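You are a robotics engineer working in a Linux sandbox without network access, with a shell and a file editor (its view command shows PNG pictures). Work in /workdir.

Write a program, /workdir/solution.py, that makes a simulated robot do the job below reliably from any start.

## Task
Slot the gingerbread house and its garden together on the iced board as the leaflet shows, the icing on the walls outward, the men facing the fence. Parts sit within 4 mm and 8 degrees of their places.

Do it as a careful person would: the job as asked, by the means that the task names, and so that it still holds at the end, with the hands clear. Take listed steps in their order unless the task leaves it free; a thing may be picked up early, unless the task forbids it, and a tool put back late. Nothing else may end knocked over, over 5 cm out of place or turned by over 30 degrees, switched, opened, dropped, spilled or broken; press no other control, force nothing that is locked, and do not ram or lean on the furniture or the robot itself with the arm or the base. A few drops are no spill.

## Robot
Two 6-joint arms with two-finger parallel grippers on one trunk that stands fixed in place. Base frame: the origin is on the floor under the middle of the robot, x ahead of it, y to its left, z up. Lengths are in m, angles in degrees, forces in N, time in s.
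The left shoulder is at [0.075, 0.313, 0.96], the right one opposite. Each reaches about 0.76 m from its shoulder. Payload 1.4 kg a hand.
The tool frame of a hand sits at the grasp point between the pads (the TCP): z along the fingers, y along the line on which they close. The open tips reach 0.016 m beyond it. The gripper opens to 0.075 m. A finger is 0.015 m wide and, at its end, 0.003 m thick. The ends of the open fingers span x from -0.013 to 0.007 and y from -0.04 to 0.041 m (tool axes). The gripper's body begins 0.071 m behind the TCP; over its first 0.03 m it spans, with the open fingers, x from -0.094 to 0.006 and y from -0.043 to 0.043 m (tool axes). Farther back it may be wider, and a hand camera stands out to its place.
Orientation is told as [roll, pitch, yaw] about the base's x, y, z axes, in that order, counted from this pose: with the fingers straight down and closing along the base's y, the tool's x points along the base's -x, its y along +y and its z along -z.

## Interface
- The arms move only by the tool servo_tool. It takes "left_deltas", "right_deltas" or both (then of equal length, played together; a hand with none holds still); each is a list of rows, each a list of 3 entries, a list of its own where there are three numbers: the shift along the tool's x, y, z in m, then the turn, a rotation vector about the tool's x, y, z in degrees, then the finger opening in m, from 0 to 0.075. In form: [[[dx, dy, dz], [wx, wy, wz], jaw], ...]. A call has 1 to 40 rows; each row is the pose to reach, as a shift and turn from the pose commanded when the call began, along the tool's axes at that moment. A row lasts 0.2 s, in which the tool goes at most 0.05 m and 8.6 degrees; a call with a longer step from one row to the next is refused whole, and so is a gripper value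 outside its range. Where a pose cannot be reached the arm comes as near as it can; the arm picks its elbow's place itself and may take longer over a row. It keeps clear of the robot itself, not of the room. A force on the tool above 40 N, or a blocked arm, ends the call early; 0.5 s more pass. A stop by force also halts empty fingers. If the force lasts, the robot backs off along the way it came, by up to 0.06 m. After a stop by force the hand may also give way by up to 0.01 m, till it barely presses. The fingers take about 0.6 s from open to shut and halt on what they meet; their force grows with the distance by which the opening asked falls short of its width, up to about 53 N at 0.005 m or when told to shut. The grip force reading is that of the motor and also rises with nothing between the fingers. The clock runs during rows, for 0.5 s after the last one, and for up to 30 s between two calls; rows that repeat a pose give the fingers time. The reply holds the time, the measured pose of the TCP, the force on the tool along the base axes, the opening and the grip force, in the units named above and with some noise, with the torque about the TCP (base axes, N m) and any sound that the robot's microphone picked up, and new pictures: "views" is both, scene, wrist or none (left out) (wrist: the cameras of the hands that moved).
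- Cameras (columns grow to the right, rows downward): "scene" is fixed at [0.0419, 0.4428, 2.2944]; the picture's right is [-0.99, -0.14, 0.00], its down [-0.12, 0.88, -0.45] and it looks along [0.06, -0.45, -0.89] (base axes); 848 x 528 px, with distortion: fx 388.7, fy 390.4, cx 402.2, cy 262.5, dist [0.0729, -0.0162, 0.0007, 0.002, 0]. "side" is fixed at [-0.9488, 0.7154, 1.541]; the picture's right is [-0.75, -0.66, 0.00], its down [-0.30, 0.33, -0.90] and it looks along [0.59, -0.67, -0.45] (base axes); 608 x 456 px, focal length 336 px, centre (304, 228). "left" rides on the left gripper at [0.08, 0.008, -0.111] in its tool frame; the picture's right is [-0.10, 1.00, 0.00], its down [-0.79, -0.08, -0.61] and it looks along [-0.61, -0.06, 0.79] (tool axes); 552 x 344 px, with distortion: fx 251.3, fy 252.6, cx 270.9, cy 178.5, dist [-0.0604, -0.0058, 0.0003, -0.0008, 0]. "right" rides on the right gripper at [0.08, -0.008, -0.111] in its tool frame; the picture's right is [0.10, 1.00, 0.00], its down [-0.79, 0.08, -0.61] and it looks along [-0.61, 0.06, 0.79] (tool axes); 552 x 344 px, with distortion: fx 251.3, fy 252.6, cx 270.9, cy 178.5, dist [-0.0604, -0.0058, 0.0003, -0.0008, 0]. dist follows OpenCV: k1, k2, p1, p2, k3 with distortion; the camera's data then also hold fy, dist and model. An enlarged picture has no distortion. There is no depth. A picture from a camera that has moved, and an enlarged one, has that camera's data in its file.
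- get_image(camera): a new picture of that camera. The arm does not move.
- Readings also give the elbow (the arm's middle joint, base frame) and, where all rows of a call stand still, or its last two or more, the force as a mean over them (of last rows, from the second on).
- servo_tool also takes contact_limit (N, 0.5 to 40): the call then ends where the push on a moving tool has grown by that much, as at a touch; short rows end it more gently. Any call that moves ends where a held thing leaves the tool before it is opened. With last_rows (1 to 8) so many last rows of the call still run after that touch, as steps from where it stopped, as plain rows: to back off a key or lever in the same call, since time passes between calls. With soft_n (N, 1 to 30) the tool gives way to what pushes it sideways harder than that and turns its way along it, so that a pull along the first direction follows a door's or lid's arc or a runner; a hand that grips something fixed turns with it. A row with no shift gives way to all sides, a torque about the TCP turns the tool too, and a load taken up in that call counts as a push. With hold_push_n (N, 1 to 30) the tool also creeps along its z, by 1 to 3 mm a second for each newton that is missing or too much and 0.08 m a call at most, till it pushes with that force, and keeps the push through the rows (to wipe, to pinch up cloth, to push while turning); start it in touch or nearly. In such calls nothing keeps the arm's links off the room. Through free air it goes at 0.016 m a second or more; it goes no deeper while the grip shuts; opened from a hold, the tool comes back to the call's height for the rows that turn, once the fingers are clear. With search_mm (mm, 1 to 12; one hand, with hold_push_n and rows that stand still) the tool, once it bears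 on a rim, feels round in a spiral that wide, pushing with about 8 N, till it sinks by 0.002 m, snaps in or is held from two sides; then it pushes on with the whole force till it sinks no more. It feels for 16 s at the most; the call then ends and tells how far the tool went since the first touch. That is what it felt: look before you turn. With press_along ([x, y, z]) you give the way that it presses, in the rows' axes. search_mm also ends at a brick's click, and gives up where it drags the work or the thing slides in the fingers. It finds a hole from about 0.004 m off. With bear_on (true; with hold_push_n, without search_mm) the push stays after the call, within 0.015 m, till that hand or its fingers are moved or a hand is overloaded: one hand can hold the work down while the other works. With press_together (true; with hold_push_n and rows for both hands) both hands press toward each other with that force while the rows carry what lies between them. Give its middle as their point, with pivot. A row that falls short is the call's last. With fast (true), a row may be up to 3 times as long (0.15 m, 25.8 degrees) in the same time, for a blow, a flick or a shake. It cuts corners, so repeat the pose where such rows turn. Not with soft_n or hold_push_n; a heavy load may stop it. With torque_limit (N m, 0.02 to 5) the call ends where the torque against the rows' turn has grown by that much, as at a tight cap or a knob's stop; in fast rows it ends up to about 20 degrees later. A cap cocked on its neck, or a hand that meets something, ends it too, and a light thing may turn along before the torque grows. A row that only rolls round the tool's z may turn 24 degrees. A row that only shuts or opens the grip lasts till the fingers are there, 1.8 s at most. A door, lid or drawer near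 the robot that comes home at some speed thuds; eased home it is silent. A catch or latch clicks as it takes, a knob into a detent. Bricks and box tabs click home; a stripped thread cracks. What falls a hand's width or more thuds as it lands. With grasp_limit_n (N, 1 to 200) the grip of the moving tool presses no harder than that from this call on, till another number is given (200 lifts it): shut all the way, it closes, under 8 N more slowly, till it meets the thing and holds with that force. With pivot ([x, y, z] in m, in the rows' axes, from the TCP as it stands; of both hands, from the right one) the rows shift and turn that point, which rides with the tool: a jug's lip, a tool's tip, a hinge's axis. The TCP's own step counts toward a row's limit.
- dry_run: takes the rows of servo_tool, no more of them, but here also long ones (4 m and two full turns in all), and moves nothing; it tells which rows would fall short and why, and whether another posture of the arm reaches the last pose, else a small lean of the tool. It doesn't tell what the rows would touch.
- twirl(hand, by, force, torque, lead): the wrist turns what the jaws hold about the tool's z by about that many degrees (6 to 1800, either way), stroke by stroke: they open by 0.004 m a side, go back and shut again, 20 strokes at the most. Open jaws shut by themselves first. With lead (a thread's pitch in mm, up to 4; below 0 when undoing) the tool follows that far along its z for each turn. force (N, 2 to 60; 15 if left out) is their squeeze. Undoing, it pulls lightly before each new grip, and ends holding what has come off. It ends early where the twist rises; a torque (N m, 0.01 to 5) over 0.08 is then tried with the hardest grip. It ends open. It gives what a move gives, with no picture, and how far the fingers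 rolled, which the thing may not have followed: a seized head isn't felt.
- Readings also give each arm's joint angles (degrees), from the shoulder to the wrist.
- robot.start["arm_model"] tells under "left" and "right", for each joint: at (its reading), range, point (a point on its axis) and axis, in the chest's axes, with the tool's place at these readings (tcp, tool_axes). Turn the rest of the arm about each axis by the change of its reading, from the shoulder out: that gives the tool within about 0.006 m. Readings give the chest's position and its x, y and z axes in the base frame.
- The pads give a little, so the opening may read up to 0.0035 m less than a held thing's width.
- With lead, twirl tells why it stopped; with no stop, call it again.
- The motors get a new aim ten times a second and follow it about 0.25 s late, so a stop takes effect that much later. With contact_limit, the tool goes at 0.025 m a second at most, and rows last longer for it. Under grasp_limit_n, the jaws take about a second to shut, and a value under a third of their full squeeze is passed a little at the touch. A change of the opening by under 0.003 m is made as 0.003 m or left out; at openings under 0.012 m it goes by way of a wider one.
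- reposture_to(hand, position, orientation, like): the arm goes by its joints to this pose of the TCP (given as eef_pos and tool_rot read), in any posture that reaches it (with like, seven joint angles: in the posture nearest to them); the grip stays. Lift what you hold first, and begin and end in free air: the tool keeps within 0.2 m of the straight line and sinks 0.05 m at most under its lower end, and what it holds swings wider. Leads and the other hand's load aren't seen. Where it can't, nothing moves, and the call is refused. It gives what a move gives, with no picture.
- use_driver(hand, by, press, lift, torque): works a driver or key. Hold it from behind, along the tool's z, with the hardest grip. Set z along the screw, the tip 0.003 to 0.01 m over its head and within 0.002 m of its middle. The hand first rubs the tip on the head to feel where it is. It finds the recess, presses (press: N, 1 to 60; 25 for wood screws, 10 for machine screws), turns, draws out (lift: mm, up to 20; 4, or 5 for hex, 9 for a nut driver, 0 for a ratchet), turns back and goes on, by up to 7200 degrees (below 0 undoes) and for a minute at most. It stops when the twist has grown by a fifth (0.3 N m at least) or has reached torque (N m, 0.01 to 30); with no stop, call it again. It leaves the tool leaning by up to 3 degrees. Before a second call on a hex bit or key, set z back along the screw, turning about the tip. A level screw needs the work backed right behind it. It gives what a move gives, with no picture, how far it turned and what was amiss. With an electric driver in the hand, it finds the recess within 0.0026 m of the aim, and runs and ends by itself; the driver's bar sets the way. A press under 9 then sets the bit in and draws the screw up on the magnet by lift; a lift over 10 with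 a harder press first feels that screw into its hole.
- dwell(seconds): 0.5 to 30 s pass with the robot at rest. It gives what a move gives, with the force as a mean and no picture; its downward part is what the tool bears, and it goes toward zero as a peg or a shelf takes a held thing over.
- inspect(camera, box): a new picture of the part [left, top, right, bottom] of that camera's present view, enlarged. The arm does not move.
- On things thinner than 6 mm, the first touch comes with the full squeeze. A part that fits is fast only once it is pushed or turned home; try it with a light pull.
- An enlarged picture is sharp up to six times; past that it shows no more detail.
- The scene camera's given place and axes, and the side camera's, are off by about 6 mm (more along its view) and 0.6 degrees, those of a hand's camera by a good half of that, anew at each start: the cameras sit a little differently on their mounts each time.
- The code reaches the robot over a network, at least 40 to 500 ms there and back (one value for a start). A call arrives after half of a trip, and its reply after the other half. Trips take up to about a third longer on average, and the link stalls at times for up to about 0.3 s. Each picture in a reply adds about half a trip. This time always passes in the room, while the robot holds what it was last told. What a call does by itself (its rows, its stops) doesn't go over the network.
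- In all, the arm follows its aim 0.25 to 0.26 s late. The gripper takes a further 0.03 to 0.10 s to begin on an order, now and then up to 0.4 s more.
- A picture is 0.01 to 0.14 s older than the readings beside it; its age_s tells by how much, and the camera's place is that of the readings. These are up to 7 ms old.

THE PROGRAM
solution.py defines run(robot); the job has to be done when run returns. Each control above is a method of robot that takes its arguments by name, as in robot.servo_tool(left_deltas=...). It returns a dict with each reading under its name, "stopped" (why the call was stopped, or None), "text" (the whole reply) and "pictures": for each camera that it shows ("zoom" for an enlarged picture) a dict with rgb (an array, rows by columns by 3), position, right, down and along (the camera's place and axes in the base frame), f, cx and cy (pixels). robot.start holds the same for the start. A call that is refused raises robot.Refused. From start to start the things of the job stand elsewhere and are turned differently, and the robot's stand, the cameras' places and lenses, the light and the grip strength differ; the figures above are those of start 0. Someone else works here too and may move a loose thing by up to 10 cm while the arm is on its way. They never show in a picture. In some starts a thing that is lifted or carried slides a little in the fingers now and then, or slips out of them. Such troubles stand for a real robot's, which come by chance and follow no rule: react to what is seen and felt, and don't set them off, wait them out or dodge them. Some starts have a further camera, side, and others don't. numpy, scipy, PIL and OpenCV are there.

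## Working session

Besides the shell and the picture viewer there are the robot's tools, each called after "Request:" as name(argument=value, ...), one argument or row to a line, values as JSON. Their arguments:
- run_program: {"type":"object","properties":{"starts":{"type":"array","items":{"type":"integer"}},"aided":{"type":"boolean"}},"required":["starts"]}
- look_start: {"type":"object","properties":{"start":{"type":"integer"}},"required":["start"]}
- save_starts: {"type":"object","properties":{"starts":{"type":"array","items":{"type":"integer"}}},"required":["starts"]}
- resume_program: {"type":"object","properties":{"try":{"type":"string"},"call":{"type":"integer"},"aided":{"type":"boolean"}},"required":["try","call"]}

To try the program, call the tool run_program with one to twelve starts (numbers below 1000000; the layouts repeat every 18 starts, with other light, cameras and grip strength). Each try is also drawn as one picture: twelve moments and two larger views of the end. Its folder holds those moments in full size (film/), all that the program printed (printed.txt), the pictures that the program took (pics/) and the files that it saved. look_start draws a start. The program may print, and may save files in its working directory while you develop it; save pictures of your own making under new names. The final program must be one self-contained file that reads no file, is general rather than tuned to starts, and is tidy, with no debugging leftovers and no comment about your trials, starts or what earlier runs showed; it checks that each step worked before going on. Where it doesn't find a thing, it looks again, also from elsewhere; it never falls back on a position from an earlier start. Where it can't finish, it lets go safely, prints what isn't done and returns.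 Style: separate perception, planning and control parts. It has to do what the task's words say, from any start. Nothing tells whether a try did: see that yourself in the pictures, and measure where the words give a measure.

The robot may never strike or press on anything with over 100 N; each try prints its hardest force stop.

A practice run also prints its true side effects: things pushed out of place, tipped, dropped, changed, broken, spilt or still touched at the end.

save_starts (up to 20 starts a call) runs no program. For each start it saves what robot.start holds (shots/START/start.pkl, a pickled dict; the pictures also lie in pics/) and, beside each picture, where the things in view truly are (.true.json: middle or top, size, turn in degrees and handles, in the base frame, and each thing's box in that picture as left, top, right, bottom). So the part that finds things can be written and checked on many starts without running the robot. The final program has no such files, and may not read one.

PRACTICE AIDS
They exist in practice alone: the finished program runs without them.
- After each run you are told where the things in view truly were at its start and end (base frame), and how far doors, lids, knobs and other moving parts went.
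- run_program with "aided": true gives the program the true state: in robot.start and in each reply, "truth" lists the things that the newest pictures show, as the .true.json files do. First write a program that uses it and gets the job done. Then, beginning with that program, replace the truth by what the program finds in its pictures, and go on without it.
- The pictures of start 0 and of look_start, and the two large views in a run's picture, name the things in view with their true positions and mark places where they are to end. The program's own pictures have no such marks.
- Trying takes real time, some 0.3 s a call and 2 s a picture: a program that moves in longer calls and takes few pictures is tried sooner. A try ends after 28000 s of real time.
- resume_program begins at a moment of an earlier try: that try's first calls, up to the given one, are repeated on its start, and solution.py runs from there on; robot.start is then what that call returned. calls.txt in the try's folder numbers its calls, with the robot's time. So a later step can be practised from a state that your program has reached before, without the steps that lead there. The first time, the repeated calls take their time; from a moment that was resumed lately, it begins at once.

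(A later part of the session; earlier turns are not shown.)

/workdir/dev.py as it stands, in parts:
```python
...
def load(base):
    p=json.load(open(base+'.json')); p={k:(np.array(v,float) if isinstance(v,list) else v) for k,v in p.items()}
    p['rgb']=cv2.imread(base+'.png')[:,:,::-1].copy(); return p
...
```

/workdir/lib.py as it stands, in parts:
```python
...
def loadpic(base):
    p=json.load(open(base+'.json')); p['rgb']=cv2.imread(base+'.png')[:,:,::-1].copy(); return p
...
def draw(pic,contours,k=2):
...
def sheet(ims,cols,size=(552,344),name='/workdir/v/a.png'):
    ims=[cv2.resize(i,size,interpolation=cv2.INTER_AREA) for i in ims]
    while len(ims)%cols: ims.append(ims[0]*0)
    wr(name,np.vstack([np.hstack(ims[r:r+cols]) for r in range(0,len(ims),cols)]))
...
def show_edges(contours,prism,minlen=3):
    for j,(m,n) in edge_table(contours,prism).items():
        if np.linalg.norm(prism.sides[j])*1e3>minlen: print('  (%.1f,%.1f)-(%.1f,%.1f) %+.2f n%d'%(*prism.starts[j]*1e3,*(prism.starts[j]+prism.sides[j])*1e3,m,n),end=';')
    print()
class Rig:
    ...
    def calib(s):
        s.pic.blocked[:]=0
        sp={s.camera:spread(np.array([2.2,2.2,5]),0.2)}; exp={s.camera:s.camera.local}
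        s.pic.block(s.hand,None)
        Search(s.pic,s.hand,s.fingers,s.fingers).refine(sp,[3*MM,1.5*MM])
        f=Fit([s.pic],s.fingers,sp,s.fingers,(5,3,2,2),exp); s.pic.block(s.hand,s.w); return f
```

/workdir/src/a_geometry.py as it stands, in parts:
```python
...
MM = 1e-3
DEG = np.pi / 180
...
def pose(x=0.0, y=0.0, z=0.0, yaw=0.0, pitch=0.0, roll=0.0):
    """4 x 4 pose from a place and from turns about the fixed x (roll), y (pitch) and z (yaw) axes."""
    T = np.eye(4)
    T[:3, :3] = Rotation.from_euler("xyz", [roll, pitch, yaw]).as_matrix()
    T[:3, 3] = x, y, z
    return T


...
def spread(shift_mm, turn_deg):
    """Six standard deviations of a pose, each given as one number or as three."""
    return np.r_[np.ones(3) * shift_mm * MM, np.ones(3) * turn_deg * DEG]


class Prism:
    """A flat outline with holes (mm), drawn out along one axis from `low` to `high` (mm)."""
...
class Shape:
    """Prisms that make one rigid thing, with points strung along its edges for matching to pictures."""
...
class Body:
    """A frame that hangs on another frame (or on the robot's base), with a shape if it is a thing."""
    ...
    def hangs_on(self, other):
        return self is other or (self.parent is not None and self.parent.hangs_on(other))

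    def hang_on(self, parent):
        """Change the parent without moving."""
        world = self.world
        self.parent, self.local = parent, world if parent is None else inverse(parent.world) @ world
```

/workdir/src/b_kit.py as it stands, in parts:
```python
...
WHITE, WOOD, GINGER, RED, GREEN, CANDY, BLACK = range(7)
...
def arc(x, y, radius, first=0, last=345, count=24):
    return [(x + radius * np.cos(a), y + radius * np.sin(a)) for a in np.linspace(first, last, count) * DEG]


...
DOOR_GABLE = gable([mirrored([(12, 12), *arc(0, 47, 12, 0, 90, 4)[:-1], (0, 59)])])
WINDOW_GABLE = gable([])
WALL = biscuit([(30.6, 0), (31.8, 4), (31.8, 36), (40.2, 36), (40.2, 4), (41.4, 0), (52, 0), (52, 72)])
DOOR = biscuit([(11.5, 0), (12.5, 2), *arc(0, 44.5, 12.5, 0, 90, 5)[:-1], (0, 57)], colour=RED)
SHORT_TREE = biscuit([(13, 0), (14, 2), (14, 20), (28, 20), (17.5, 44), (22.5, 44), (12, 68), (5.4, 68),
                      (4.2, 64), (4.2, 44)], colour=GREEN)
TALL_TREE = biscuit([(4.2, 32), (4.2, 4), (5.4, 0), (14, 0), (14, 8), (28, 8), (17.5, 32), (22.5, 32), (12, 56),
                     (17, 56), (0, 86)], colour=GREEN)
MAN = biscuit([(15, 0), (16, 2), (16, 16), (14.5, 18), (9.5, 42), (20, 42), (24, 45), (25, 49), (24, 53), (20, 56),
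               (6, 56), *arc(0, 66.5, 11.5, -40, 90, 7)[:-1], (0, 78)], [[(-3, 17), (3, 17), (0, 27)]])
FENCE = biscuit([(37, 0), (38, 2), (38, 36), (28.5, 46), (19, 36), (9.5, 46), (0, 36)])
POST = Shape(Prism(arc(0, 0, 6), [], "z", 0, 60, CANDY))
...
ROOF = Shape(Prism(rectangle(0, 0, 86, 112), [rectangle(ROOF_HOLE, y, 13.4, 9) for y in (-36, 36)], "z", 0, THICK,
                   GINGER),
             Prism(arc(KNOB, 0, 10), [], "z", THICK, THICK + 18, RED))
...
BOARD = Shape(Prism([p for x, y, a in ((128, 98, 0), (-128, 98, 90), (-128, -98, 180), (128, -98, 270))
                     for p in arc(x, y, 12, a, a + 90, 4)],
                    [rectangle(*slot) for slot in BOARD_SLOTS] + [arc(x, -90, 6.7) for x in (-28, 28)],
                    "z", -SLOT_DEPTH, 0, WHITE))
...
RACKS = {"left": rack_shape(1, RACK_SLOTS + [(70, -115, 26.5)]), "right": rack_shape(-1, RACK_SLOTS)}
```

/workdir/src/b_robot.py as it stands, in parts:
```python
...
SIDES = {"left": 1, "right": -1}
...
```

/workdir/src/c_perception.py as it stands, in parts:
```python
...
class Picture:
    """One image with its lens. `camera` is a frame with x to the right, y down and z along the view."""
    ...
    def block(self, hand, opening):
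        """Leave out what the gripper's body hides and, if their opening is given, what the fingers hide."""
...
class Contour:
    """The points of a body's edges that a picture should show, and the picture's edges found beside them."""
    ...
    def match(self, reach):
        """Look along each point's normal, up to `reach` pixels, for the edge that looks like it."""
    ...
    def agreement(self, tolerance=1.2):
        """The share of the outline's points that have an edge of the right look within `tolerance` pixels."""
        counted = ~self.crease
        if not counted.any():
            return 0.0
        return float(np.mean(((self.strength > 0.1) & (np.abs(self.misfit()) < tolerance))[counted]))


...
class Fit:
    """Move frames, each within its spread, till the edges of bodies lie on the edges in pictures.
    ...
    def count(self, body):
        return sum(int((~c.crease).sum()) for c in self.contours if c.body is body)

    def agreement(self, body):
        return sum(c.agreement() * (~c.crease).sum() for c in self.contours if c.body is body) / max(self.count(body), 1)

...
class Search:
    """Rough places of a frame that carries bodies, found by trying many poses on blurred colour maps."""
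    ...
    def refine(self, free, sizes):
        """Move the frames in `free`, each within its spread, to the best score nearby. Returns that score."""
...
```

```bash
cd /workdir && cat lib.py; echo ------; cat feas.py; echo ------; cat exp/e1.py; echo -----; cat exp/e2.py; cat exp.sh
```

```text
import glob,json,pickle
for _f in sorted(glob.glob('/workdir/src/[a-y]_*.py')): exec(compile(open(_f).read(),_f,'exec'))
np.set_printoptions(precision=4,suppress=True,linewidth=170)
def loadpic(base):
    p=json.load(open(base+'.json')); p['rgb']=cv2.imread(base+'.png')[:,:,::-1].copy(); return p
def mk(base):
    d=loadpic(base); return Picture(d,Body('cam',None,Picture.reported_pose(d)))
def draw(pic,contours,k=2):
    im=cv2.resize(np.clip(pic.rgb,0,255).astype('u1'),None,fx=k,fy=k,interpolation=cv2.INTER_CUBIC)
    im[cv2.resize(pic.blocked,None,fx=k,fy=k,interpolation=0)>0,2]=110
    for c in contours:
        if c.picture is not pic or not len(c.points): continue
        for p,m,s,cr in zip(c.pixels(),c.misfit(),c.strength,c.crease):
            col=((0,200,255) if cr else (0,255,0)) if s>0.1 and abs(m)<1.2 else (255,0,255)
            cv2.circle(im,(int((p[0]*k-.5)*16),int((p[1]*k-.5)*16)),16,col,-1,cv2.LINE_AA,4)
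    return im
def wr(n,im): cv2.imwrite(n,np.ascontiguousarray(im[:,:,::-1]))
def sheet(ims,cols,size=(552,344),name='/workdir/v/a.png'):
    ims=[cv2.resize(i,size,interpolation=cv2.INTER_AREA) for i in ims]
    while len(ims)%cols: ims.append(ims[0]*0)
    wr(name,np.vstack([np.hstack(ims[r:r+cols]) for r in range(0,len(ims),cols)]))
def edge_table(contours,prism,cap=None):
    "mean outward offset (mm) of found edges per polygon side"
    acc={}
    for c in contours:
        if not len(c.points): continue
        L=c.points@prism.axes.T; m=c.misfit(); T=c.body.world
        for i,(p,l) in enumerate(zip(c.points,L)):
            if c.strength[i]<0.3 or c.crease[i] or min(abs(l[2]-prism.low),abs(l[2]-prism.high))>1e-6: continue
            rel=l[:2]-prism.starts; sh=np.clip((rel*prism.sides).sum(1)/(prism.sides**2).sum(1),0,1); d=np.linalg.norm(rel-sh[:,None]*prism.sides,axis=1); j=d.argmin()
            if d[j]>1e-5: continue
            n=np.r_[unit(prism.sides[j])[::-1]*[1,-1],0]@prism.axes
            a=c.picture.project(apply(T,np.array([p,p+n*1e-3]))); g=(a[1]-a[0])@c.normals[i]
            if abs(g)>0.6: acc.setdefault(j,[]).append(m[i]/g)
    return {j:(np.median(v),len(v)) for j,v in sorted(acc.items())}
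def show_edges(contours,prism,minlen=3):
    for j,(m,n) in edge_table(contours,prism).items():
        if np.linalg.norm(prism.sides[j])*1e3>minlen: print('  (%.1f,%.1f)-(%.1f,%.1f) %+.2f n%d'%(*prism.starts[j]*1e3,*(prism.starts[j]+prism.sides[j])*1e3,m,n),end=';')
    print()
class Rig:
    "offline stand-in for an arm: frames for a saved picture"
    def __init__(s,h,d,w=0.075,mount=None,err=None):
        s.reading=Body('r',None,Picture.reported_pose(d)@inverse(CAMERA_MOUNTS[h])); s.hand=Body('h',None,err,s.reading)
        s.camera=Body('c',None,CAMERA_MOUNTS[h].copy() if mount is None else mount,s.hand)
        s.fingers=[Body('f',FINGERS[k],pose(y=k*w/2),s.hand) for k in(-1,1)]; s.w=w
        s.pic=Picture(d,s.camera)
    def calib(s):
        s.pic.blocked[:]=0
        sp={s.camera:spread(np.array([2.2,2.2,5]),0.2)}; exp={s.camera:s.camera.local}
        s.pic.block(s.hand,None)
        Search(s.pic,s.hand,s.fingers,s.fingers).refine(sp,[3*MM,1.5*MM])
        f=Fit([s.pic],s.fingers,sp,s.fingers,(5,3,2,2),exp); s.pic.block(s.hand,s.w); return f
------
import sys; sys.path.insert(0,'/workdir')
from lib import *
import kin,itertools
q=np.array([0.3,0.5,1.6,0.9,1.2,0.7])
for h,s in SIDES.items():
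    T=tool_pose(s,q); print(np.abs(joint_angles(s,T)-q).max(), np.abs(kin.ik(h,T[:3,3],T[:3,:3])[0]-q).max())
print(len(gripper_points(0.02)))
def P(x,y,z=0,yaw=0): return pose(x*MM,y*MM,z*MM,yaw*DEG)
def roofgoal(s):
    return P(0,40,0,0 if s>0 else 180)@pose(0,0,(APEX-12)*MM,0,ROOF_PITCH)@P(24.5-ROOF_HOLE,0)
def plate_grasps(spots):
    out=[]
    for (x,z),f,t in itertools.product(spots,(0,180),range(-50,51,5)):
        out.append((P(x,0,z,f)@pose(pitch=t*DEG)@FINGERS_DOWN,abs(t),(x,z,f,t)))
    return out
def round_grasps(x,z,tmax):
    return [(P(x,0,z,f)@pose(pitch=t*DEG)@FINGERS_DOWN,abs(t),(f,t)) for f in range(0,360,15) for t in range(-tmax,tmax+1,10)]
steps=[('dgable',DOOR_GABLE,['left'],[(0,0)],[P(0,4,-12)],plate_grasps([(0,113)]),25),
('wgable',WINDOW_GABLE,['right'],[(0,0)],[P(0,76,-12,180)],plate_grasps([(0,113)]),25),
('wall-',WALL,['left','right'],[(0,-60)],[P(-40,40,0,-90)],plate_grasps([(0,68),(-12,68),(12,68)]),92),
('wall+',WALL,['left','right'],[(0,-60)],[P(40,40,0,90)],plate_grasps([(0,68),(-12,68),(12,68)]),92),
('door',DOOR,['left'],[(70,-115)],[P(19,-17,-12,90)],plate_grasps([(0,52),(-5,52),(5,52)]),25),
('roof-',ROOF,['left','right'],[None],[roofgoal(-1)],round_grasps(KNOB,22,40),25),
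('roof+',ROOF,['left','right'],[None],[roofgoal(1)],round_grasps(KNOB,22,40),25),
('stick',RIDGE_STICK,['right'],[None],[P(0,40,125,90)],plate_grasps([(0,11)]),20),
('stree',SHORT_TREE,['left'],[(115,0)],[P(-108,35,-12)],plate_grasps([(0,48)]),25),
('ttree',TALL_TREE,['right'],[(115,0)],[P(-108,35,0,90),P(-108,35,0,-90)],plate_grasps([(0,78)]),66),
('man+',MAN,['left','right'],[(115,-60)],[P(108,20,-12)],plate_grasps([(0,68)]),25),
('man-',MAN,['left','right'],[(115,-60)],[P(-70,-45,-12)],plate_grasps([(0,68)]),25),
('fence-',FENCE,['left','right'],[(-15,-115)],[P(-88,-90,-12)],plate_grasps([(0,34)]),25),
('fence+',FENCE,['left','right'],[(-15,-115)],[P(88,-90,-12)],plate_grasps([(0,34)]),25),
('post-',POST,['left','right'],[None],[P(-28,-90,-12)],round_grasps(0,52,30),25),
('post+',POST,['left','right'],[None],[P(28,-90,-12)],round_grasps(0,52,30),25)]
G=gripper_points(0.016)
def clear(T,obs):
    p=apply(T,G); d=p[:,2].min()
    for sh,W in obs:
        l=apply(inverse(W),p); near=((l>sh.box[0]-0.012)&(l<sh.box[1]+0.012)).all(1)
        if near.any(): d=min(d,sh.distance(l[near]).min())
    return d
obs=[];free=[]
for n,sh,hands,home,goals,gr,lift in steps:
    ok=[(g,c) for g in goals for c in gr if clear(g@c[0],obs)>0.003]
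    free.append(ok); obs.append((sh,goals[0])); print(n,len(ok),len(gr)*len(goals), [c[2] for g,c in ok] if n in('door','ttree','wall+') else '')
pickle.dump(0,open('/tmp/x','wb'))
def table(B,gx,tmax=35):
    row=[]
    for (n,sh,hands,home,goals,gr,lift),ok in zip(steps,free):
        best=[]
        for h in hands:
            s=SIDES[h]; ok2=[(g,c) for g,c in ok if c[1]<=tmax]
            T=np.array([B@g@c[0] for g,c in ok2]); T2=T.copy(); T2[:,2,3]+=lift*MM
            m=np.minimum(joint_margin(joint_angles(s,T)),joint_margin(joint_angles(s,T2)))
            if home[0] is not None:
                R=pose(gx,0.35*s,0.757,-np.pi/2)@P(home[0][0]*s,home[0][1],-12); T=np.array([R@c[0] for g,c in ok2]); T2=T.copy(); T2[:,2,3]+=0.022
                m=np.minimum(m,np.minimum(joint_margin(joint_angles(s,T)),joint_margin(joint_angles(s,T2))))
            best.append(m.max())
        row.append(best)
    r=[];i=0
    while i<len(row):
        if len(row[i])==2: a,b=row[i],row[i+1]; r.append(max(min(a[0],b[1]),min(a[1],b[0]))); i+=2
        else: r.append(row[i][0]); i+=1
    return np.round(r).astype(int)
if __name__=='__main__':
  print('dg wg wall door roof stick stree ttree man fence post')
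  for yaw in(-90,180,0):
    for x in(0.30,0.34,0.38,0.42,0.46,0.5):
        print(yaw,x,*[table(pose(x,y,0.764,yaw*DEG),0.464) for y in(-0.05,0,0.05)])
------

import pickle
def run(robot):
    log=[]; rng=np.random.default_rng(1)
    def rd(r,h):
        a=np.array(r[h+'_tool_rot'])*DEG; return pose(*r[h+'_eef_pos'],a[2],a[1],a[0])@FINGERS_DOWN
    cmd={}
    for h in SIDES:
        p=np.round(robot.start[h+'_eef_pos'],3)
        try:
            r=robot.reposture_to(hand=h,position=p.tolist(),orientation=[0,0,0]); cmd[h]=pose(*p)@FINGERS_DOWN; print(r['text'][:300])
        except robot.Refused as e: print('refused',e); cmd[h]=rd(robot.start,h)
    def goq(h,q,pic,tag):
        s=SIDES[h]; q0=joint_angles(s,cmd[h]); n=int(np.ceil(np.abs(q-q0).sum()/DEG/8))
        Ts=tool_pose(s,q0+(q-q0)*np.minimum(1,np.arange(1,n+2)/n)[:,None])
        for k in range(0,len(Ts),40):
            rows=[[gap(cmd[h],T)[:3].tolist(),(gap(cmd[h],T)[3:]/DEG).tolist(),0.075] for T in Ts[k:k+40]]
            r=robot.servo_tool(**{h+'_deltas':rows},views='wrist' if pic and k+40>=len(Ts) else 'none'); cmd[h]=Ts[k:k+40][-1]
            if r['stopped'] or 'short' in r['text']: print('!!',r['text'][:400])
        log.append(dict(h=h,tag=tag,cmd=q.copy(),read=rd(r,h),q=np.array(r[h+'_joint angles']),F=r[h+'_ft_force'],t=r['time_s'],pic=r['pictures'].get(h) if pic else None))
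    b=robot.start['truth'][0]['centre']
    for h,s in SIDES.items():
        o='right' if h=='left' else 'left'
        goq(o,joint_angles(-s,pose(0.25,-0.4*s,0.98)@FINGERS_DOWN),False,'park')
        done=0
        while done<14:
            T=pose(b[0]+rng.uniform(-.12,.08),b[1]+rng.uniform(-.1,.2)*s,rng.uniform(0.90,0.95),rng.uniform(-180,180)*DEG)@pose(pitch=rng.uniform(-35,35)*DEG,roll=rng.uniform(-8,8)*DEG)@FINGERS_DOWN
            q=joint_angles(s,T); c=apply(inverse(T@CAMERA_MOUNTS[h]),np.array(b))
            if joint_margin(q)<10 or c[2]<0.1 or abs(c[0]/c[2])>0.5 or not -0.45<c[1]/c[2]<0.05 or apply(T,gripper_points(.075))[:,2].min()<0.885: continue
            done+=1
            goq(h,q,True,'far')
            for k in range(4):
                sg=rng.choice([-1,1],6) if k%2==0 else -sg
                goq(h,q+sg*np.array([1.2,1.8,1.8,2,2,2])*DEG,k<2 and done%3==0,'near')
    pickle.dump(log,open('log.pkl','wb'))
-----

import pickle
D=np.array([.36,1.0,.87,.75,.75,.68])*DEG; MID=np.array([0,.11,.12,.05,0,0])*DEG
def run(robot):
    rng=np.random.default_rng(1); out=open('log.txt','w'); np.set_printoptions(precision=2,suppress=True,linewidth=170); log=[]
    h='left'; s=1
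    p=np.round(robot.start[h+'_eef_pos'],3); robot.reposture_to(hand=h,position=p.tolist(),orientation=[0,0,0]); S=dict(tag='',cmd=pose(*p)@FINGERS_DOWN)
    def play(qs):
        Ts=tool_pose(s,np.array(qs))
        rows=[[gap(S['cmd'],T)[:3].tolist(),(gap(S['cmd'],T)[3:]/DEG).tolist(),0.075] for T in Ts]
        r=robot.servo_tool(left_deltas=rows,views='none'); S['cmd']=Ts[-1]; S['c']=qs[-1]
        a=np.array(r[h+'_tool_rot'])*DEG; S['T']=pose(*r[h+'_eef_pos'],a[2],a[1],a[0])@FINGERS_DOWN; S['q']=joint_angles(s,S['T']); S['j']=np.array(r[h+'_joint angles'])[[0,1,3,4,5,6]]*DEG; log.append((S['tag'],S['c'],S['q'],S['j'],S['T'],S.get('goal'),r['time_s']))
    def goq(q):
        q0=joint_angles(s,S['cmd']); n=int(np.ceil(np.abs(q-q0).sum()/DEG/8)); play(q0+(q-q0)*np.minimum(1,np.arange(1,n+2)/n)[:,None])
    for T in(pose(.40,.05,.90,-80*DEG)@pose(pitch=-20*DEG)@FINGERS_DOWN,pose(.33,.1,.90,0)@FINGERS_DOWN):
        q=joint_angles(s,T); S['tag']='go'; goq(q+3*DEG); goq(q); S['tag']='wait'
        for k in range(8): play([S['c']]*(1 if k<5 else 10))
        for trial in range(9):
            mode=trial%3
            G=shifted(T,rng.normal(0,0.003,3)); g=joint_angles(s,G); S['goal']=G; S['tag']='go'; goq(joint_angles(s,shifted(T,[0,0,0.02])))
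            for k in range(4):
                e=g-S['q']; S['tag']='m%d_%d'%(mode,k)
                if mode==0: c=g-MID+D*np.clip(e/(0.15*DEG),-1,1); play([c,c])
                elif mode==1: c=g-MID+D*np.clip(e/(0.15*DEG),-1,1); play([c,c,c,g-MID])
                else:
                    if k==0: c0=g-MID
                    else: c0=c0+e*0.8
                    play([c0+D*a*np.array([1,1,-1,1,1,1])*(-1)**i for i,a in enumerate((1.6,1.45,1.3,1.15,1.0,0.8)) for _ in range(2)]+[c0])
            S['tag']='m%d_w'%mode; play([S['c']]*10)
    pickle.dump(log,open('log.pkl','wb'))
#!/bin/bash
# usage: exp.sh file.py  -> solution.py = src/[a-y] + file
cat src/[a-y]_*.py "$1" > solution.py
```

View /workdir/start0/pics/000_scene.png

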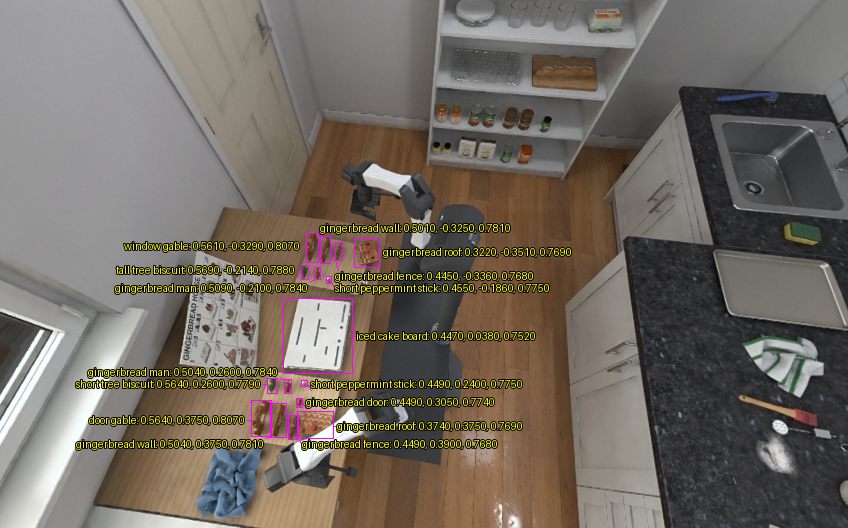

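```bash
cd /workdir && ls runs/010_start0 runs/010_start0/pics runs/009_start14 runs/009_start14/pics | head -150; cat shots/14/pics/000_scene.true.json | head -c 3000
```

```text
runs/009_start14:
calls.txt
film
film.png
l_door_full.json
l_door_full.png
l_door_own.json
l_door_own.png
l_door_pre.json
l_door_pre.png
l_door_zoom.json
l_door_zoom.png
l_doorgable_full.json
l_doorgable_full.png
l_doorgable_own.json
l_doorgable_own.png
l_doorgable_pre.json
l_doorgable_pre.png
l_doorgable_zoom.json
l_doorgable_zoom.png
l_fence_full.json
l_fence_full.png
l_fence_own.json
l_fence_own.png
l_fence_pre.json
l_fence_pre.png
l_fence_zoom.json
l_fence_zoom.png
l_man_full.json
l_man_full.png
l_man_own.json
l_man_own.png
l_man_pre.json
l_man_pre.png
l_man_zoom.json
l_man_zoom.png
l_roof_full.json
l_roof_full.png
l_roof_own.json
l_roof_own.png
l_roof_pre.json
l_roof_pre.png
l_roof_zoom.json
l_roof_zoom.png
l_shorttreebiscuit_full.json
l_shorttreebiscuit_full.png
l_shorttreebiscuit_own.json
l_shorttreebiscuit_own.png
l_shorttreebiscuit_pre.json
l_shorttreebiscuit_pre.png
l_shorttreebiscuit_zoom.json
l_shorttreebiscuit_zoom.png
l_wall_full.json
l_wall_full.png
l_wall_own.json
l_wall_own.png
l_wall_pre.json
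l_wall_pre.png
l_wall_zoom.json
l_wall_zoom.png
pics
printed.txt
r_talltreebiscuit_full.json
r_talltreebiscuit_full.png
r_talltreebiscuit_own.json
r_talltreebiscuit_own.png
r_talltreebiscuit_pre.json
r_talltreebiscuit_pre.png
r_talltreebiscuit_zoom.json
r_talltreebiscuit_zoom.png
r_windowgable_full.json
r_windowgable_full.png
r_windowgable_own.json
r_windowgable_own.png
r_windowgable_pre.json
r_windowgable_pre.png
r_windowgable_zoom.json
r_windowgable_zoom.png
solution.py

runs/009_start14/pics:
000_left.json
000_left.png
000_right.json
000_right.png
000_scene.json
000_scene.png
000_side.json
000_side.png
008_left.json
008_left.png
015_left.json
015_left.png
017_right.json
017_right.png
018_zoom.json
018_zoom.png
025_left.json
025_left.png
032_left.json
032_left.png
034_right.json
034_right.png
035_zoom.json
035_zoom.png
042_left.json
042_left.png
049_left.json
049_left.png
050_right.json
050_right.png
052_zoom.json
052_zoom.png
059_left.json
059_left.png
065_left.json
065_left.png
067_right.json
067_right.png
068_zoom.json
068_zoom.png
074_left.json
074_left.png
081_left.json
081_left.png
082_right.json
082_right.png
083_zoom.json
083_zoom.png
090_left.json
090_left.png
096_left.json
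096_left.png
097_right.json
097_right.png
098_zoom.json
098_zoom.png
104_left.json
104_left.png
111_left.json
111_left.png
112_right.json
112_right.png
113_zoom.json
113_zoom.png
124_right.json
124_right.png
130_right.json
130_right.png
131_left.json
{"time_s": 0.0, "things": [{"name": "iced cake board", "centre": [0.376, -0.021, 0.752], "size": [0.29, 0.23, 0.024], "yaw": -82.0, "tilt": 0, "foot_top_z": [0.74, 0.764], "box": [302, 299, 435, 415]}, {"name": "door gable", "centre": [0.464, 0.325, 0.807], "size": [0.112, 0.007, 0.125], "yaw": -90.0, "tilt": 0, "foot_top_z": [0.745, 0.87], "box": [431, 434, 478, 484]}, {"name": "window gable", "centre": [0.464, -0.365, 0.807], "size": [0.112, 0.007, 0.125], "yaw": -90.0, "tilt": 0, "foot_top_z": [0.745, 0.87], "box": [250, 275, 280, 313]}, {"name": "gingerbread wall", "centre": [0.404, 0.325, 0.781], "size": [0.104, 0.007, 0.072], "yaw": -90.0, "tilt": 0, "foot_top_z": [0.745, 0.817], "box": [448, 416, 492, 461]}, {"name": "gingerbread wall", "centre": [0.404, -0.365, 0.781], "size": [0.104, 0.007, 0.072], "yaw": -90.0, "tilt": 0, "foot_top_z": [0.745, 0.817], "box": [268, 269, 295, 300]}, {"name": "gingerbread door", "centre": [0.349, 0.255, 0.774], "size": [0.025, 0.007, 0.057], "yaw": -90.0, "tilt": 0, "foot_top_z": [0.745, 0.802], "box": [451, 395, 463, 411]}, {"name": "short tree biscuit", "centre": [0.464, 0.21, 0.779], "size": [0.056, 0.007, 0.068], "yaw": -90.0, "tilt": 0, "foot_top_z": [0.745, 0.813], "box": [404, 415, 423, 437]}, {"name": "tall tree biscuit", "centre": [0.464, -0.25, 0.788], "size": [0.056, 0.007, 0.086], "yaw": -90.0, "tilt": 0, "foot_top_z": [0.745, 0.831], "box": [284, 308, 298, 330]}, {"name": "gingerbread man", "centre": [0.404, 0.21, 0.784], "size": [0.05, 0.007, 0.078], "yaw": -90.0, "tilt":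 0, "foot_top_z": [0.745, 0.823], "box": [421, 396, 439, 416]}, {"name": "gingerbread man", "centre": [0.404, -0.25, 0.784], "size": [0.05, 0.007, 0.078], "yaw": -90.0, "tilt": 0, "foot_top_z": [0.745, 0.823], "box": [299, 295, 312, 315]}, {"name": "gingerbread fence", "centre": [0.349, 0.34, 0.768], "size": [0.076, 0.007, 0.046], "yaw": -90.0, "tilt": 0, "foot_top_z": [0.745, 0.791], "box": [472, 413, 502, 442]}, {"name": "gingerbread fence", "centre": [0.349, -0.38, 0.768], "size": [0.076, 0.007, 0.046], "yaw": -90.0, "tilt": 0, "foot_top_z": [0.745, 0.791], "box": [285, 267, 303, 285]}, {"name": "short peppermint stick", "centre": [0.349, 0.19, 0.775], "size": [0.012, 0.012, 0.06], "yaw": -90.0, "tilt": 0, "foot_top_z": [0.745, 0.805], "box": [434, 378, 439, 392]}, {"name": "short peppermint stick", "centre": [0.349, -0.23, 0.775], "size": [0.012, 0.012, 0.06], "yaw": -90.0, "tilt": 0, "foot_top_z": [0.745, 0.805], "box": [322, 291, 328, 305]}, {"name": "gingerbread roof", "centre": [0.274, 0.325, 0.769], "size": [0.086, 0.112, 0.025], "yaw": -90.0, "tilt": 0, "foot_top_z": [0.757, 0.782], "box": [471, 375, 525, 431]}, {"name": "gingerbread roof", "centre": [0.245, -0.411, 0.769], "size": [0.086, 0.112, 0.025], "yaw": 136.0, "tilt": 0, "foot_top_z": [0.757, 0.782], "box": [298, 242, 326, 269]}]}
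```

```bash
cd /workdir && ls runs/010_start0/*.png | xargs -n1 basename | tr '\n' ' '; cat > /tmp/s.py <<'E'
import sys; sys.path.insert(0,'/workdir')
from lib import *
ims=[loadpic('/workdir/runs/010_start0/'+n)['rgb'] for n in ('fa','fb','fc','ta','ra','ba','bb','ga','gb','tb')]
sheet(ims,3)
E
python /tmp/s.py
```

```text
ba.png ba_z0.png ba_z1.png bb.png bb_z0.png fa.png fa_z0.png fa_z1.png fb.png fb_z0.png fb_z1.png fc.png fc_z0.png film.png ga.png ga_z0.png ga_z1.png gb.png gb_z0.png gb_z1.png ra.png ra_z0.png ta.png ta_z0.png ta_z1.png tb.png tb_z0.png tb_z1.png 
```

View /workdir/v/a.png

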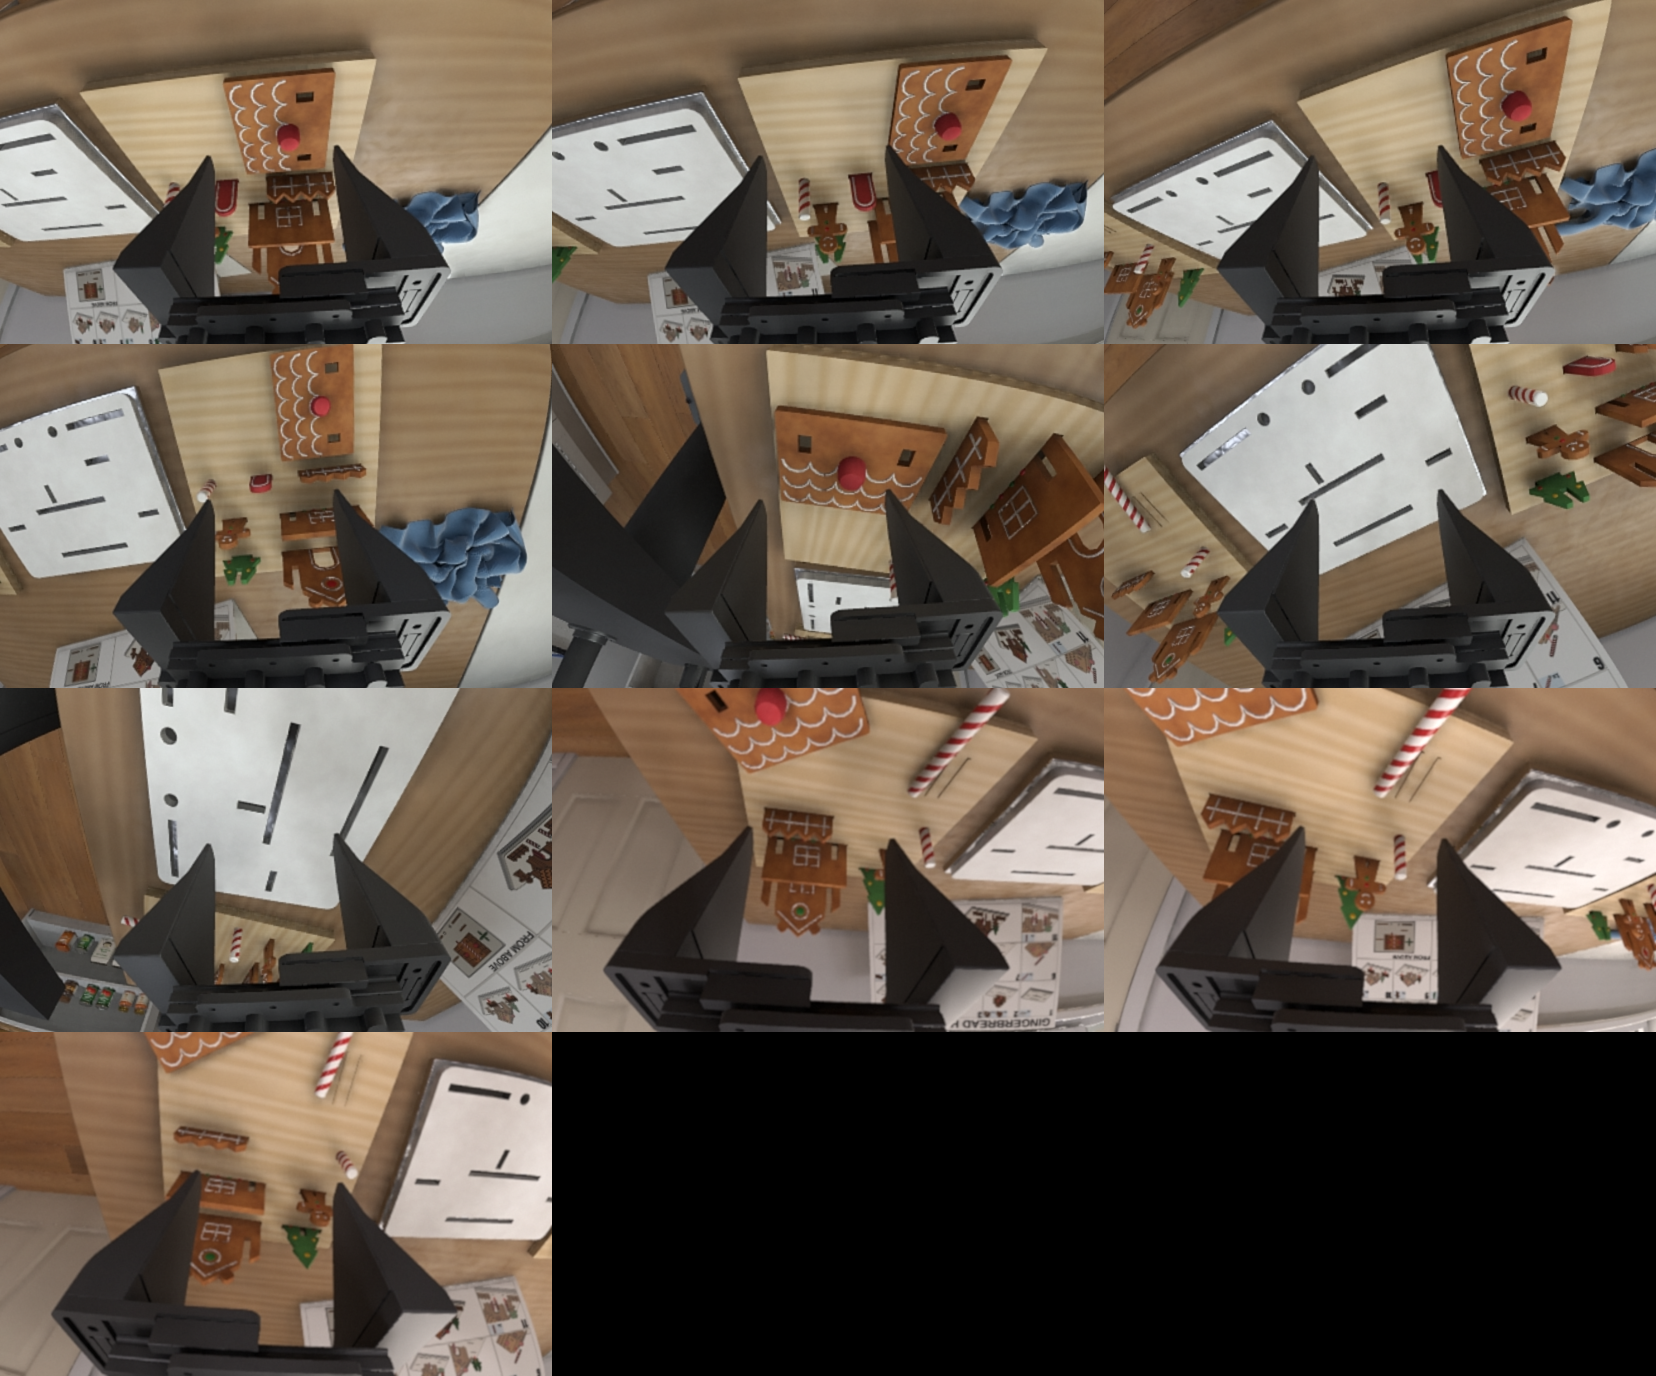

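```bash
cd /workdir
cat > /tmp/m1.py <<'E'
import sys; sys.path.insert(0,'/workdir')
from lib import *
def P(x,y,z=0,yaw=0): return pose(x*MM,y*MM,z*MM,yaw*DEG)
tr=json.load(open('/workdir/shots/0/pics/000_scene.true.json'))['things']
def T_of(t,z): return pose(t['centre'][0],t['centre'][1],z,t['yaw']*DEG)
def world():
    W={}
    W['board']=Body('board',BOARD,T_of(tr[0],.764))
    for h,s,g in(('left',1,1),('right',-1,2)):
        r=W[h]=Body(h,RACKS[h],T_of(tr[g],.757))
        for n,sh,x,y in(('gable',DOOR_GABLE if s>0 else WINDOW_GABLE,0,0),('wall',WALL,0,-60),('tree',SHORT_TREE if s>0 else TALL_TREE,115,0),('man',MAN,115,-60),('fence',FENCE,-15,-115),('post',POST,135,-115))+((('door',DOOR,70,-115),) if s>0 else ()):
            W[h+n]=Body(h+n,sh,P(x*s,y,-12),r)
        t=tr[14 if s>0 else 15]
        W[h+'roof']=Body(h+'roof',ROOF,T_of(t,.757)); W[h+'roof'].hang_on(r)
    return W
if __name__=='__main__':
  print([ (t['name'],t['centre'],t['yaw']) for t in tr[14:]])
  ims=[];allc=[]
  for n,h in (('fa','left'),('fb','left'),('fc','left'),('ta','left'),('ra','left'),('ga','right'),('gb','right'),('tb','right')):
    W=world(); rig=Rig(h,loadpic('/workdir/runs/010_start0/'+n)); rig.calib()
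    scene=list(W.values()); bodies=[b for b in scene if b.hangs_on(W[h]) and b is not W[h]]
    sp={rig.hand:spread(15,4)}
    sc=Search(rig.pic,W[h],bodies,scene,300).refine(sp,[10*MM,5*MM,2.5*MM])
    f=Fit([rig.pic],bodies+[W['board']],{rig.hand:spread(15,4),W[h+'roof']:spread(np.array([3,3,.1]),np.array([.1,.1,3]))},scene)
    print(n,'%.2f'%sc,{b.name[len(h):]:(f.count(b),round(f.agreement(b),2)) for b in bodies})
    c=Contour(rig.pic,W[h],scene); c.match(12)
    ims.append(draw(rig.pic,f.contours+[c]))
  sheet(ims[:4],2,(828,516)); sheet(ims[4:],2,(828,516),'/workdir/v/b.png')
E
python /tmp/m1.py
```

```text
[('gingerbread roof', [0.374, 0.375, 0.769], -90.0), ('gingerbread roof', [0.322, -0.351, 0.769], 27.0)]
fa 0.26 {'gable': (11, np.float64(0.82)), 'wall': (57, np.float64(0.93)), 'tree': (7, np.float64(0.57)), 'man': (0, np.float64(0.0)), 'fence': (20, np.float64(0.6)), 'post': (6, np.float64(1.0)), 'door': (10, np.float64(0.7)), 'roof': (88, np.float64(0.67))}
fb 0.23 {'gable': (8, np.float64(1.0)), 'wall': (19, np.float64(0.84)), 'tree': (6, np.float64(0.17)), 'man': (15, np.float64(0.87)), 'fence': (15, np.float64(0.93)), 'post': (20, np.float64(0.8)), 'door': (18, np.float64(0.61)), 'roof': (65, np.float64(0.68))}
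fc 0.29 {'gable': (12, np.float64(0.92)), 'wall': (30, np.float64(0.93)), 'tree': (6, np.float64(0.67)), 'man': (18, np.float64(0.89)), 'fence': (32, np.float64(0.88)), 'post': (20, np.float64(0.75)), 'door': (7, np.float64(0.14)), 'roof': (82, np.float64(0.7))}
ta 0.37 {'gable': (29, np.float64(0.93)), 'wall': (27, np.float64(0.96)), 'tree': (20, np.float64(0.85)), 'man': (11, np.float64(0.91)), 'fence': (14, np.float64(0.93)), 'post': (10, np.float64(0.6)), 'door': (6, np.float64(0.83)), 'roof': (99, np.float64(0.74))}
ra 0.31 {'gable': (63, np.float64(0.89)), 'wall': (91, np.float64(0.98)), 'tree': (10, np.float64(0.5)), 'man': (0, np.float64(0.0)), 'fence': (45, np.float64(0.91)), 'post': (6, np.float64(1.0)), 'door': (0, np.float64(0.0)), 'roof': (100, np.float64(0.67))}
ga 0.38 {'gable': (51, np.float64(1.0)), 'wall': (59, np.float64(0.93)), 'tree': (15, np.float64(0.8)), 'man': (3, np.float64(1.0)), 'fence': (24, np.float64(0.88)), 'post': (20, np.float64(0.85)), 'roof': (87, np.float64(0.59))}
gb 0.33 {'gable': (17, np.float64(1.0)), 'wall': (43, np.float64(0.86)), 'tree': (18, np.float64(0.78)), 'man': (16, np.float64(0.94)), 'fence': (37, np.float64(0.92)), 'post': (22, np.float64(0.91)), 'roof': (56, np.float64(0.91))}
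tb 0.37 {'gable': (34, np.float64(0.94)), 'wall': (33, np.float64(0.94)), 'tree': (19, np.float64(0.89)), 'man': (12, np.float64(1.0)), 'fence': (19, np.float64(0.95)), 'post': (15, np.float64(0.93)), 'roof': (10, np.float64(0.6))}
```

View /workdir/v/a.png

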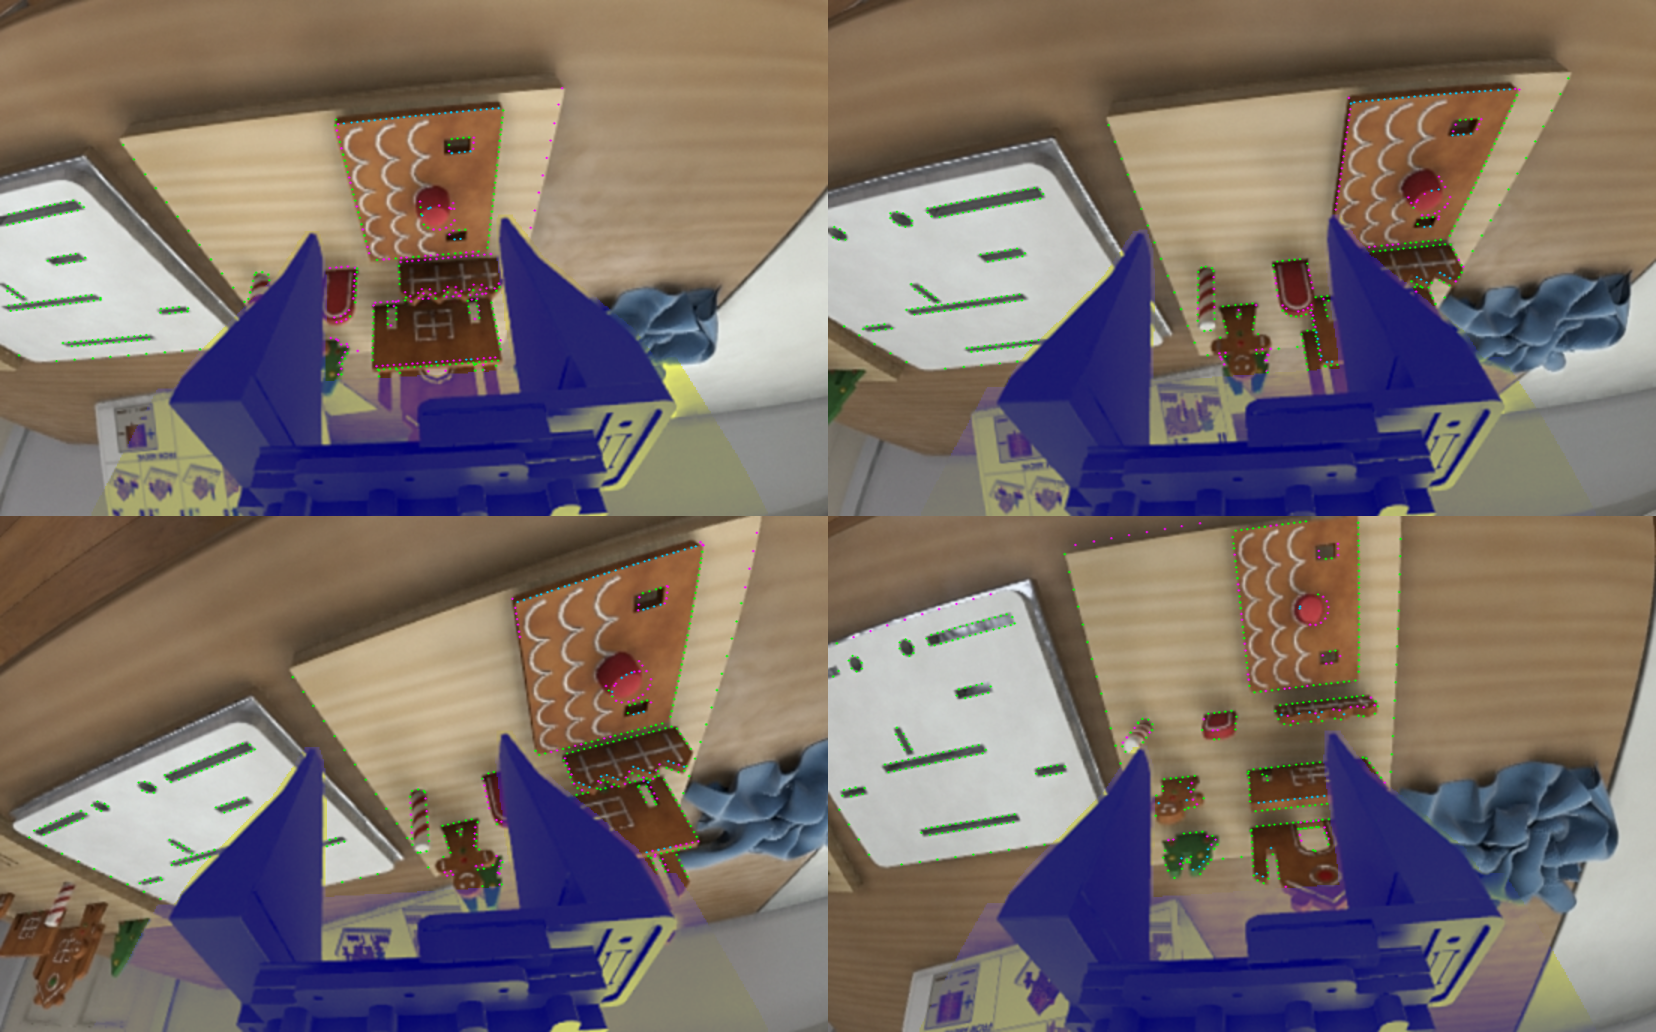

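```bash
cd /workdir && cat > /tmp/m2.py <<'E'
exec(open('/tmp/m1.py').read().split("if __name__")[0])
ims=[]; C={}
for n,h in (('fa','left'),('fb','left'),('fc','left'),('ta','left'),('ra','left'),('ga','right'),('gb','right'),('tb','right')):
    W=world(); rig=Rig(h,loadpic('/workdir/runs/010_start0/'+n)); rig.calib()
    r=W[h+'roof']; r.shape=Shape(ROOF.prisms[0]); knob=W['knob']=Body('knob',Shape(Prism(arc(0,0,10),[],'z',7,25,RED)),P(-6,0),r)
    scene=list(W.values()); bodies=[b for b in scene if b.hangs_on(W[h]) and b is not W[h]]
    sp={rig.hand:spread(15,4)}
    sc=Search(rig.pic,W[h],bodies,scene,300).refine(sp,[10*MM,5*MM,2.5*MM])
    free={rig.hand:spread(15,4),r:spread(np.array([3,3,.1]),np.array([.1,.1,3])),knob:spread(np.array([3,3,.1]),.01)}
    f=Fit([rig.pic],bodies+[W['board']],free,scene)
    zs=[Picture(loadpic(z[:-4]),rig.camera) for z in sorted(glob.glob('/workdir/runs/010_start0/%s_z*.png'%n))]
    for z in zs: z.block(rig.hand,.075)
    f=Fit([rig.pic]+zs,bodies+[W['board']],free,scene,(8,5,4,3))
    print(n,'knob',knob.local[:2,3]*1e3,'%.2f'%f.agreement(knob))
    for c in f.contours: c.match(8); C.setdefault(c.body.name.replace(h,''),[]).append(c)
    c=Contour(rig.pic,W[h],scene); c.match(12); C.setdefault('rack'+h,[]).append(c)
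    ims+=[draw(z,f.contours,1) for z in zs]
print('roof'); show_edges(C['roof'],r.shape.prisms[0]) if 0 else show_edges(C['roof'],ROOF.prisms[0])
for h in SIDES: print(h); show_edges(C['rack'+h],RACKS[h].prisms[0],20)
print('wall');show_edges(C['wall'],WALL.prisms[0]); print('fence');show_edges(C['fence'],FENCE.prisms[0]);print('door');show_edges(C['door'],DOOR.prisms[0])
print([i.shape for i in ims])
sheet(ims,4,(480,340))
E
python /tmp/m2.py
```

```text
fa knob [-3.7547 -0.2821] 0.24
fb knob [-4.9651 -0.1121] 0.38
fc knob [-4.8771  0.4324] 0.40
ta knob [-6.7992  0.0549] 0.17
ra knob [-4.6321  0.1216] 0.28
ga knob [-4.6357 -0.7494] 0.22
gb knob [-6.  0.] 0.00
tb knob [-6.  0.] 0.00
roof
  (-43.0,-56.0)-(43.0,-56.0) -0.01 n316;  (43.0,-56.0)-(43.0,56.0) +0.01 n286;  (43.0,56.0)-(-43.0,56.0) -0.00 n225;  (-43.0,56.0)-(-43.0,-56.0) -0.00 n271;  (-28.7,-31.5)-(-15.3,-31.5) -0.11 n45;  (-15.3,-31.5)-(-15.3,-40.5) -2.45 n23;  (-15.3,-40.5)-(-28.7,-40.5) -0.01 n25;  (-28.7,-40.5)-(-28.7,-31.5) +1.53 n18;  (-15.3,40.5)-(-15.3,31.5) -2.43 n12;  (-15.3,31.5)-(-28.7,31.5) -0.18 n49;  (-28.7,31.5)-(-28.7,40.5) +1.52 n11;
left
  (-75.0,-254.5)-(165.0,-254.5) -4.50 n25;  (165.0,-254.5)-(165.0,30.5) +0.23 n49;  (-75.0,30.5)-(-75.0,-254.5) +0.10 n52;  (57.0,-4.0)-(-57.0,-4.0) +0.13 n3;  (-53.0,-56.0)-(53.0,-56.0) +0.23 n4;  (53.0,-64.0)-(-53.0,-64.0) -0.11 n43;  (131.6,-64.0)-(98.4,-64.0) -0.19 n5;  (24.0,-119.0)-(-54.0,-119.0) -0.11 n49;  (83.2,-119.0)-(56.8,-119.0) -0.22 n4;
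right
  (75.0,-254.5)-(75.0,30.5) +0.41 n29;  (-165.0,30.5)-(-165.0,-254.5) -0.08 n38;  (-53.0,-56.0)-(53.0,-56.0) +0.69 n2;  (53.0,-64.0)-(-53.0,-64.0) -0.49 n17;  (-98.4,-64.0)-(-131.6,-64.0) -0.76 n6;  (54.0,-119.0)-(-24.0,-119.0) -0.25 n38;
wall
  (31.8,4.0)-(31.8,36.0) -0.01 n33;  (31.8,36.0)-(40.2,36.0) -0.97 n5;  (40.2,36.0)-(40.2,4.0) -0.01 n70;  (52.0,0.0)-(52.0,72.0) +0.00 n165;  (52.0,72.0)-(-52.0,72.0) -0.04 n313;  (-52.0,72.0)-(-52.0,0.0) -0.06 n159;  (-40.2,4.0)-(-40.2,36.0) -0.11 n42;  (-40.2,36.0)-(-31.8,36.0) -0.76 n4;  (-31.8,36.0)-(-31.8,4.0) -0.00 n43;
fence
  (38.0,2.0)-(38.0,36.0) -0.06 n72;  (38.0,36.0)-(28.5,46.0) +0.05 n43;  (28.5,46.0)-(19.0,36.0) -1.43 n39;  (19.0,36.0)-(9.5,46.0) -0.68 n41;  (9.5,46.0)-(0.0,36.0) -0.92 n38;  (0.0,36.0)-(-9.5,46.0) -1.62 n36;  (-9.5,46.0)-(-19.0,36.0) -0.41 n38;  (-19.0,36.0)-(-28.5,46.0) -0.40 n35;  (-28.5,46.0)-(-38.0,36.0) +0.00 n32;  (-38.0,36.0)-(-38.0,2.0) -0.20 n39;
door
  (12.5,2.0)-(12.5,44.5) -0.04 n77;  (12.5,44.5)-(11.5,49.3) -0.03 n13;  (11.5,49.3)-(8.8,53.3) +0.13 n14;  (8.8,53.3)-(4.8,56.0) +0.15 n12;  (4.8,56.0)-(0.0,57.0) -0.55 n10;  (0.0,57.0)-(-4.8,56.0) -0.82 n10;  (-4.8,56.0)-(-8.8,53.3) +0.33 n14;  (-8.8,53.3)-(-11.5,49.3) +0.34 n13;  (-11.5,49.3)-(-12.5,44.5) -0.06 n11;  (-12.5,44.5)-(-12.5,2.0) -0.09 n97;
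[(347, 552, 3), (347, 552, 3), (347, 552, 3), (347, 552, 3), (347, 552, 3), (347, 552, 3), (347, 552, 3), (347, 552, 3), (347, 552, 3), (347, 552, 3), (347, 552, 3), (347, 552, 3), (347, 552, 3), (347, 552, 3)]
```

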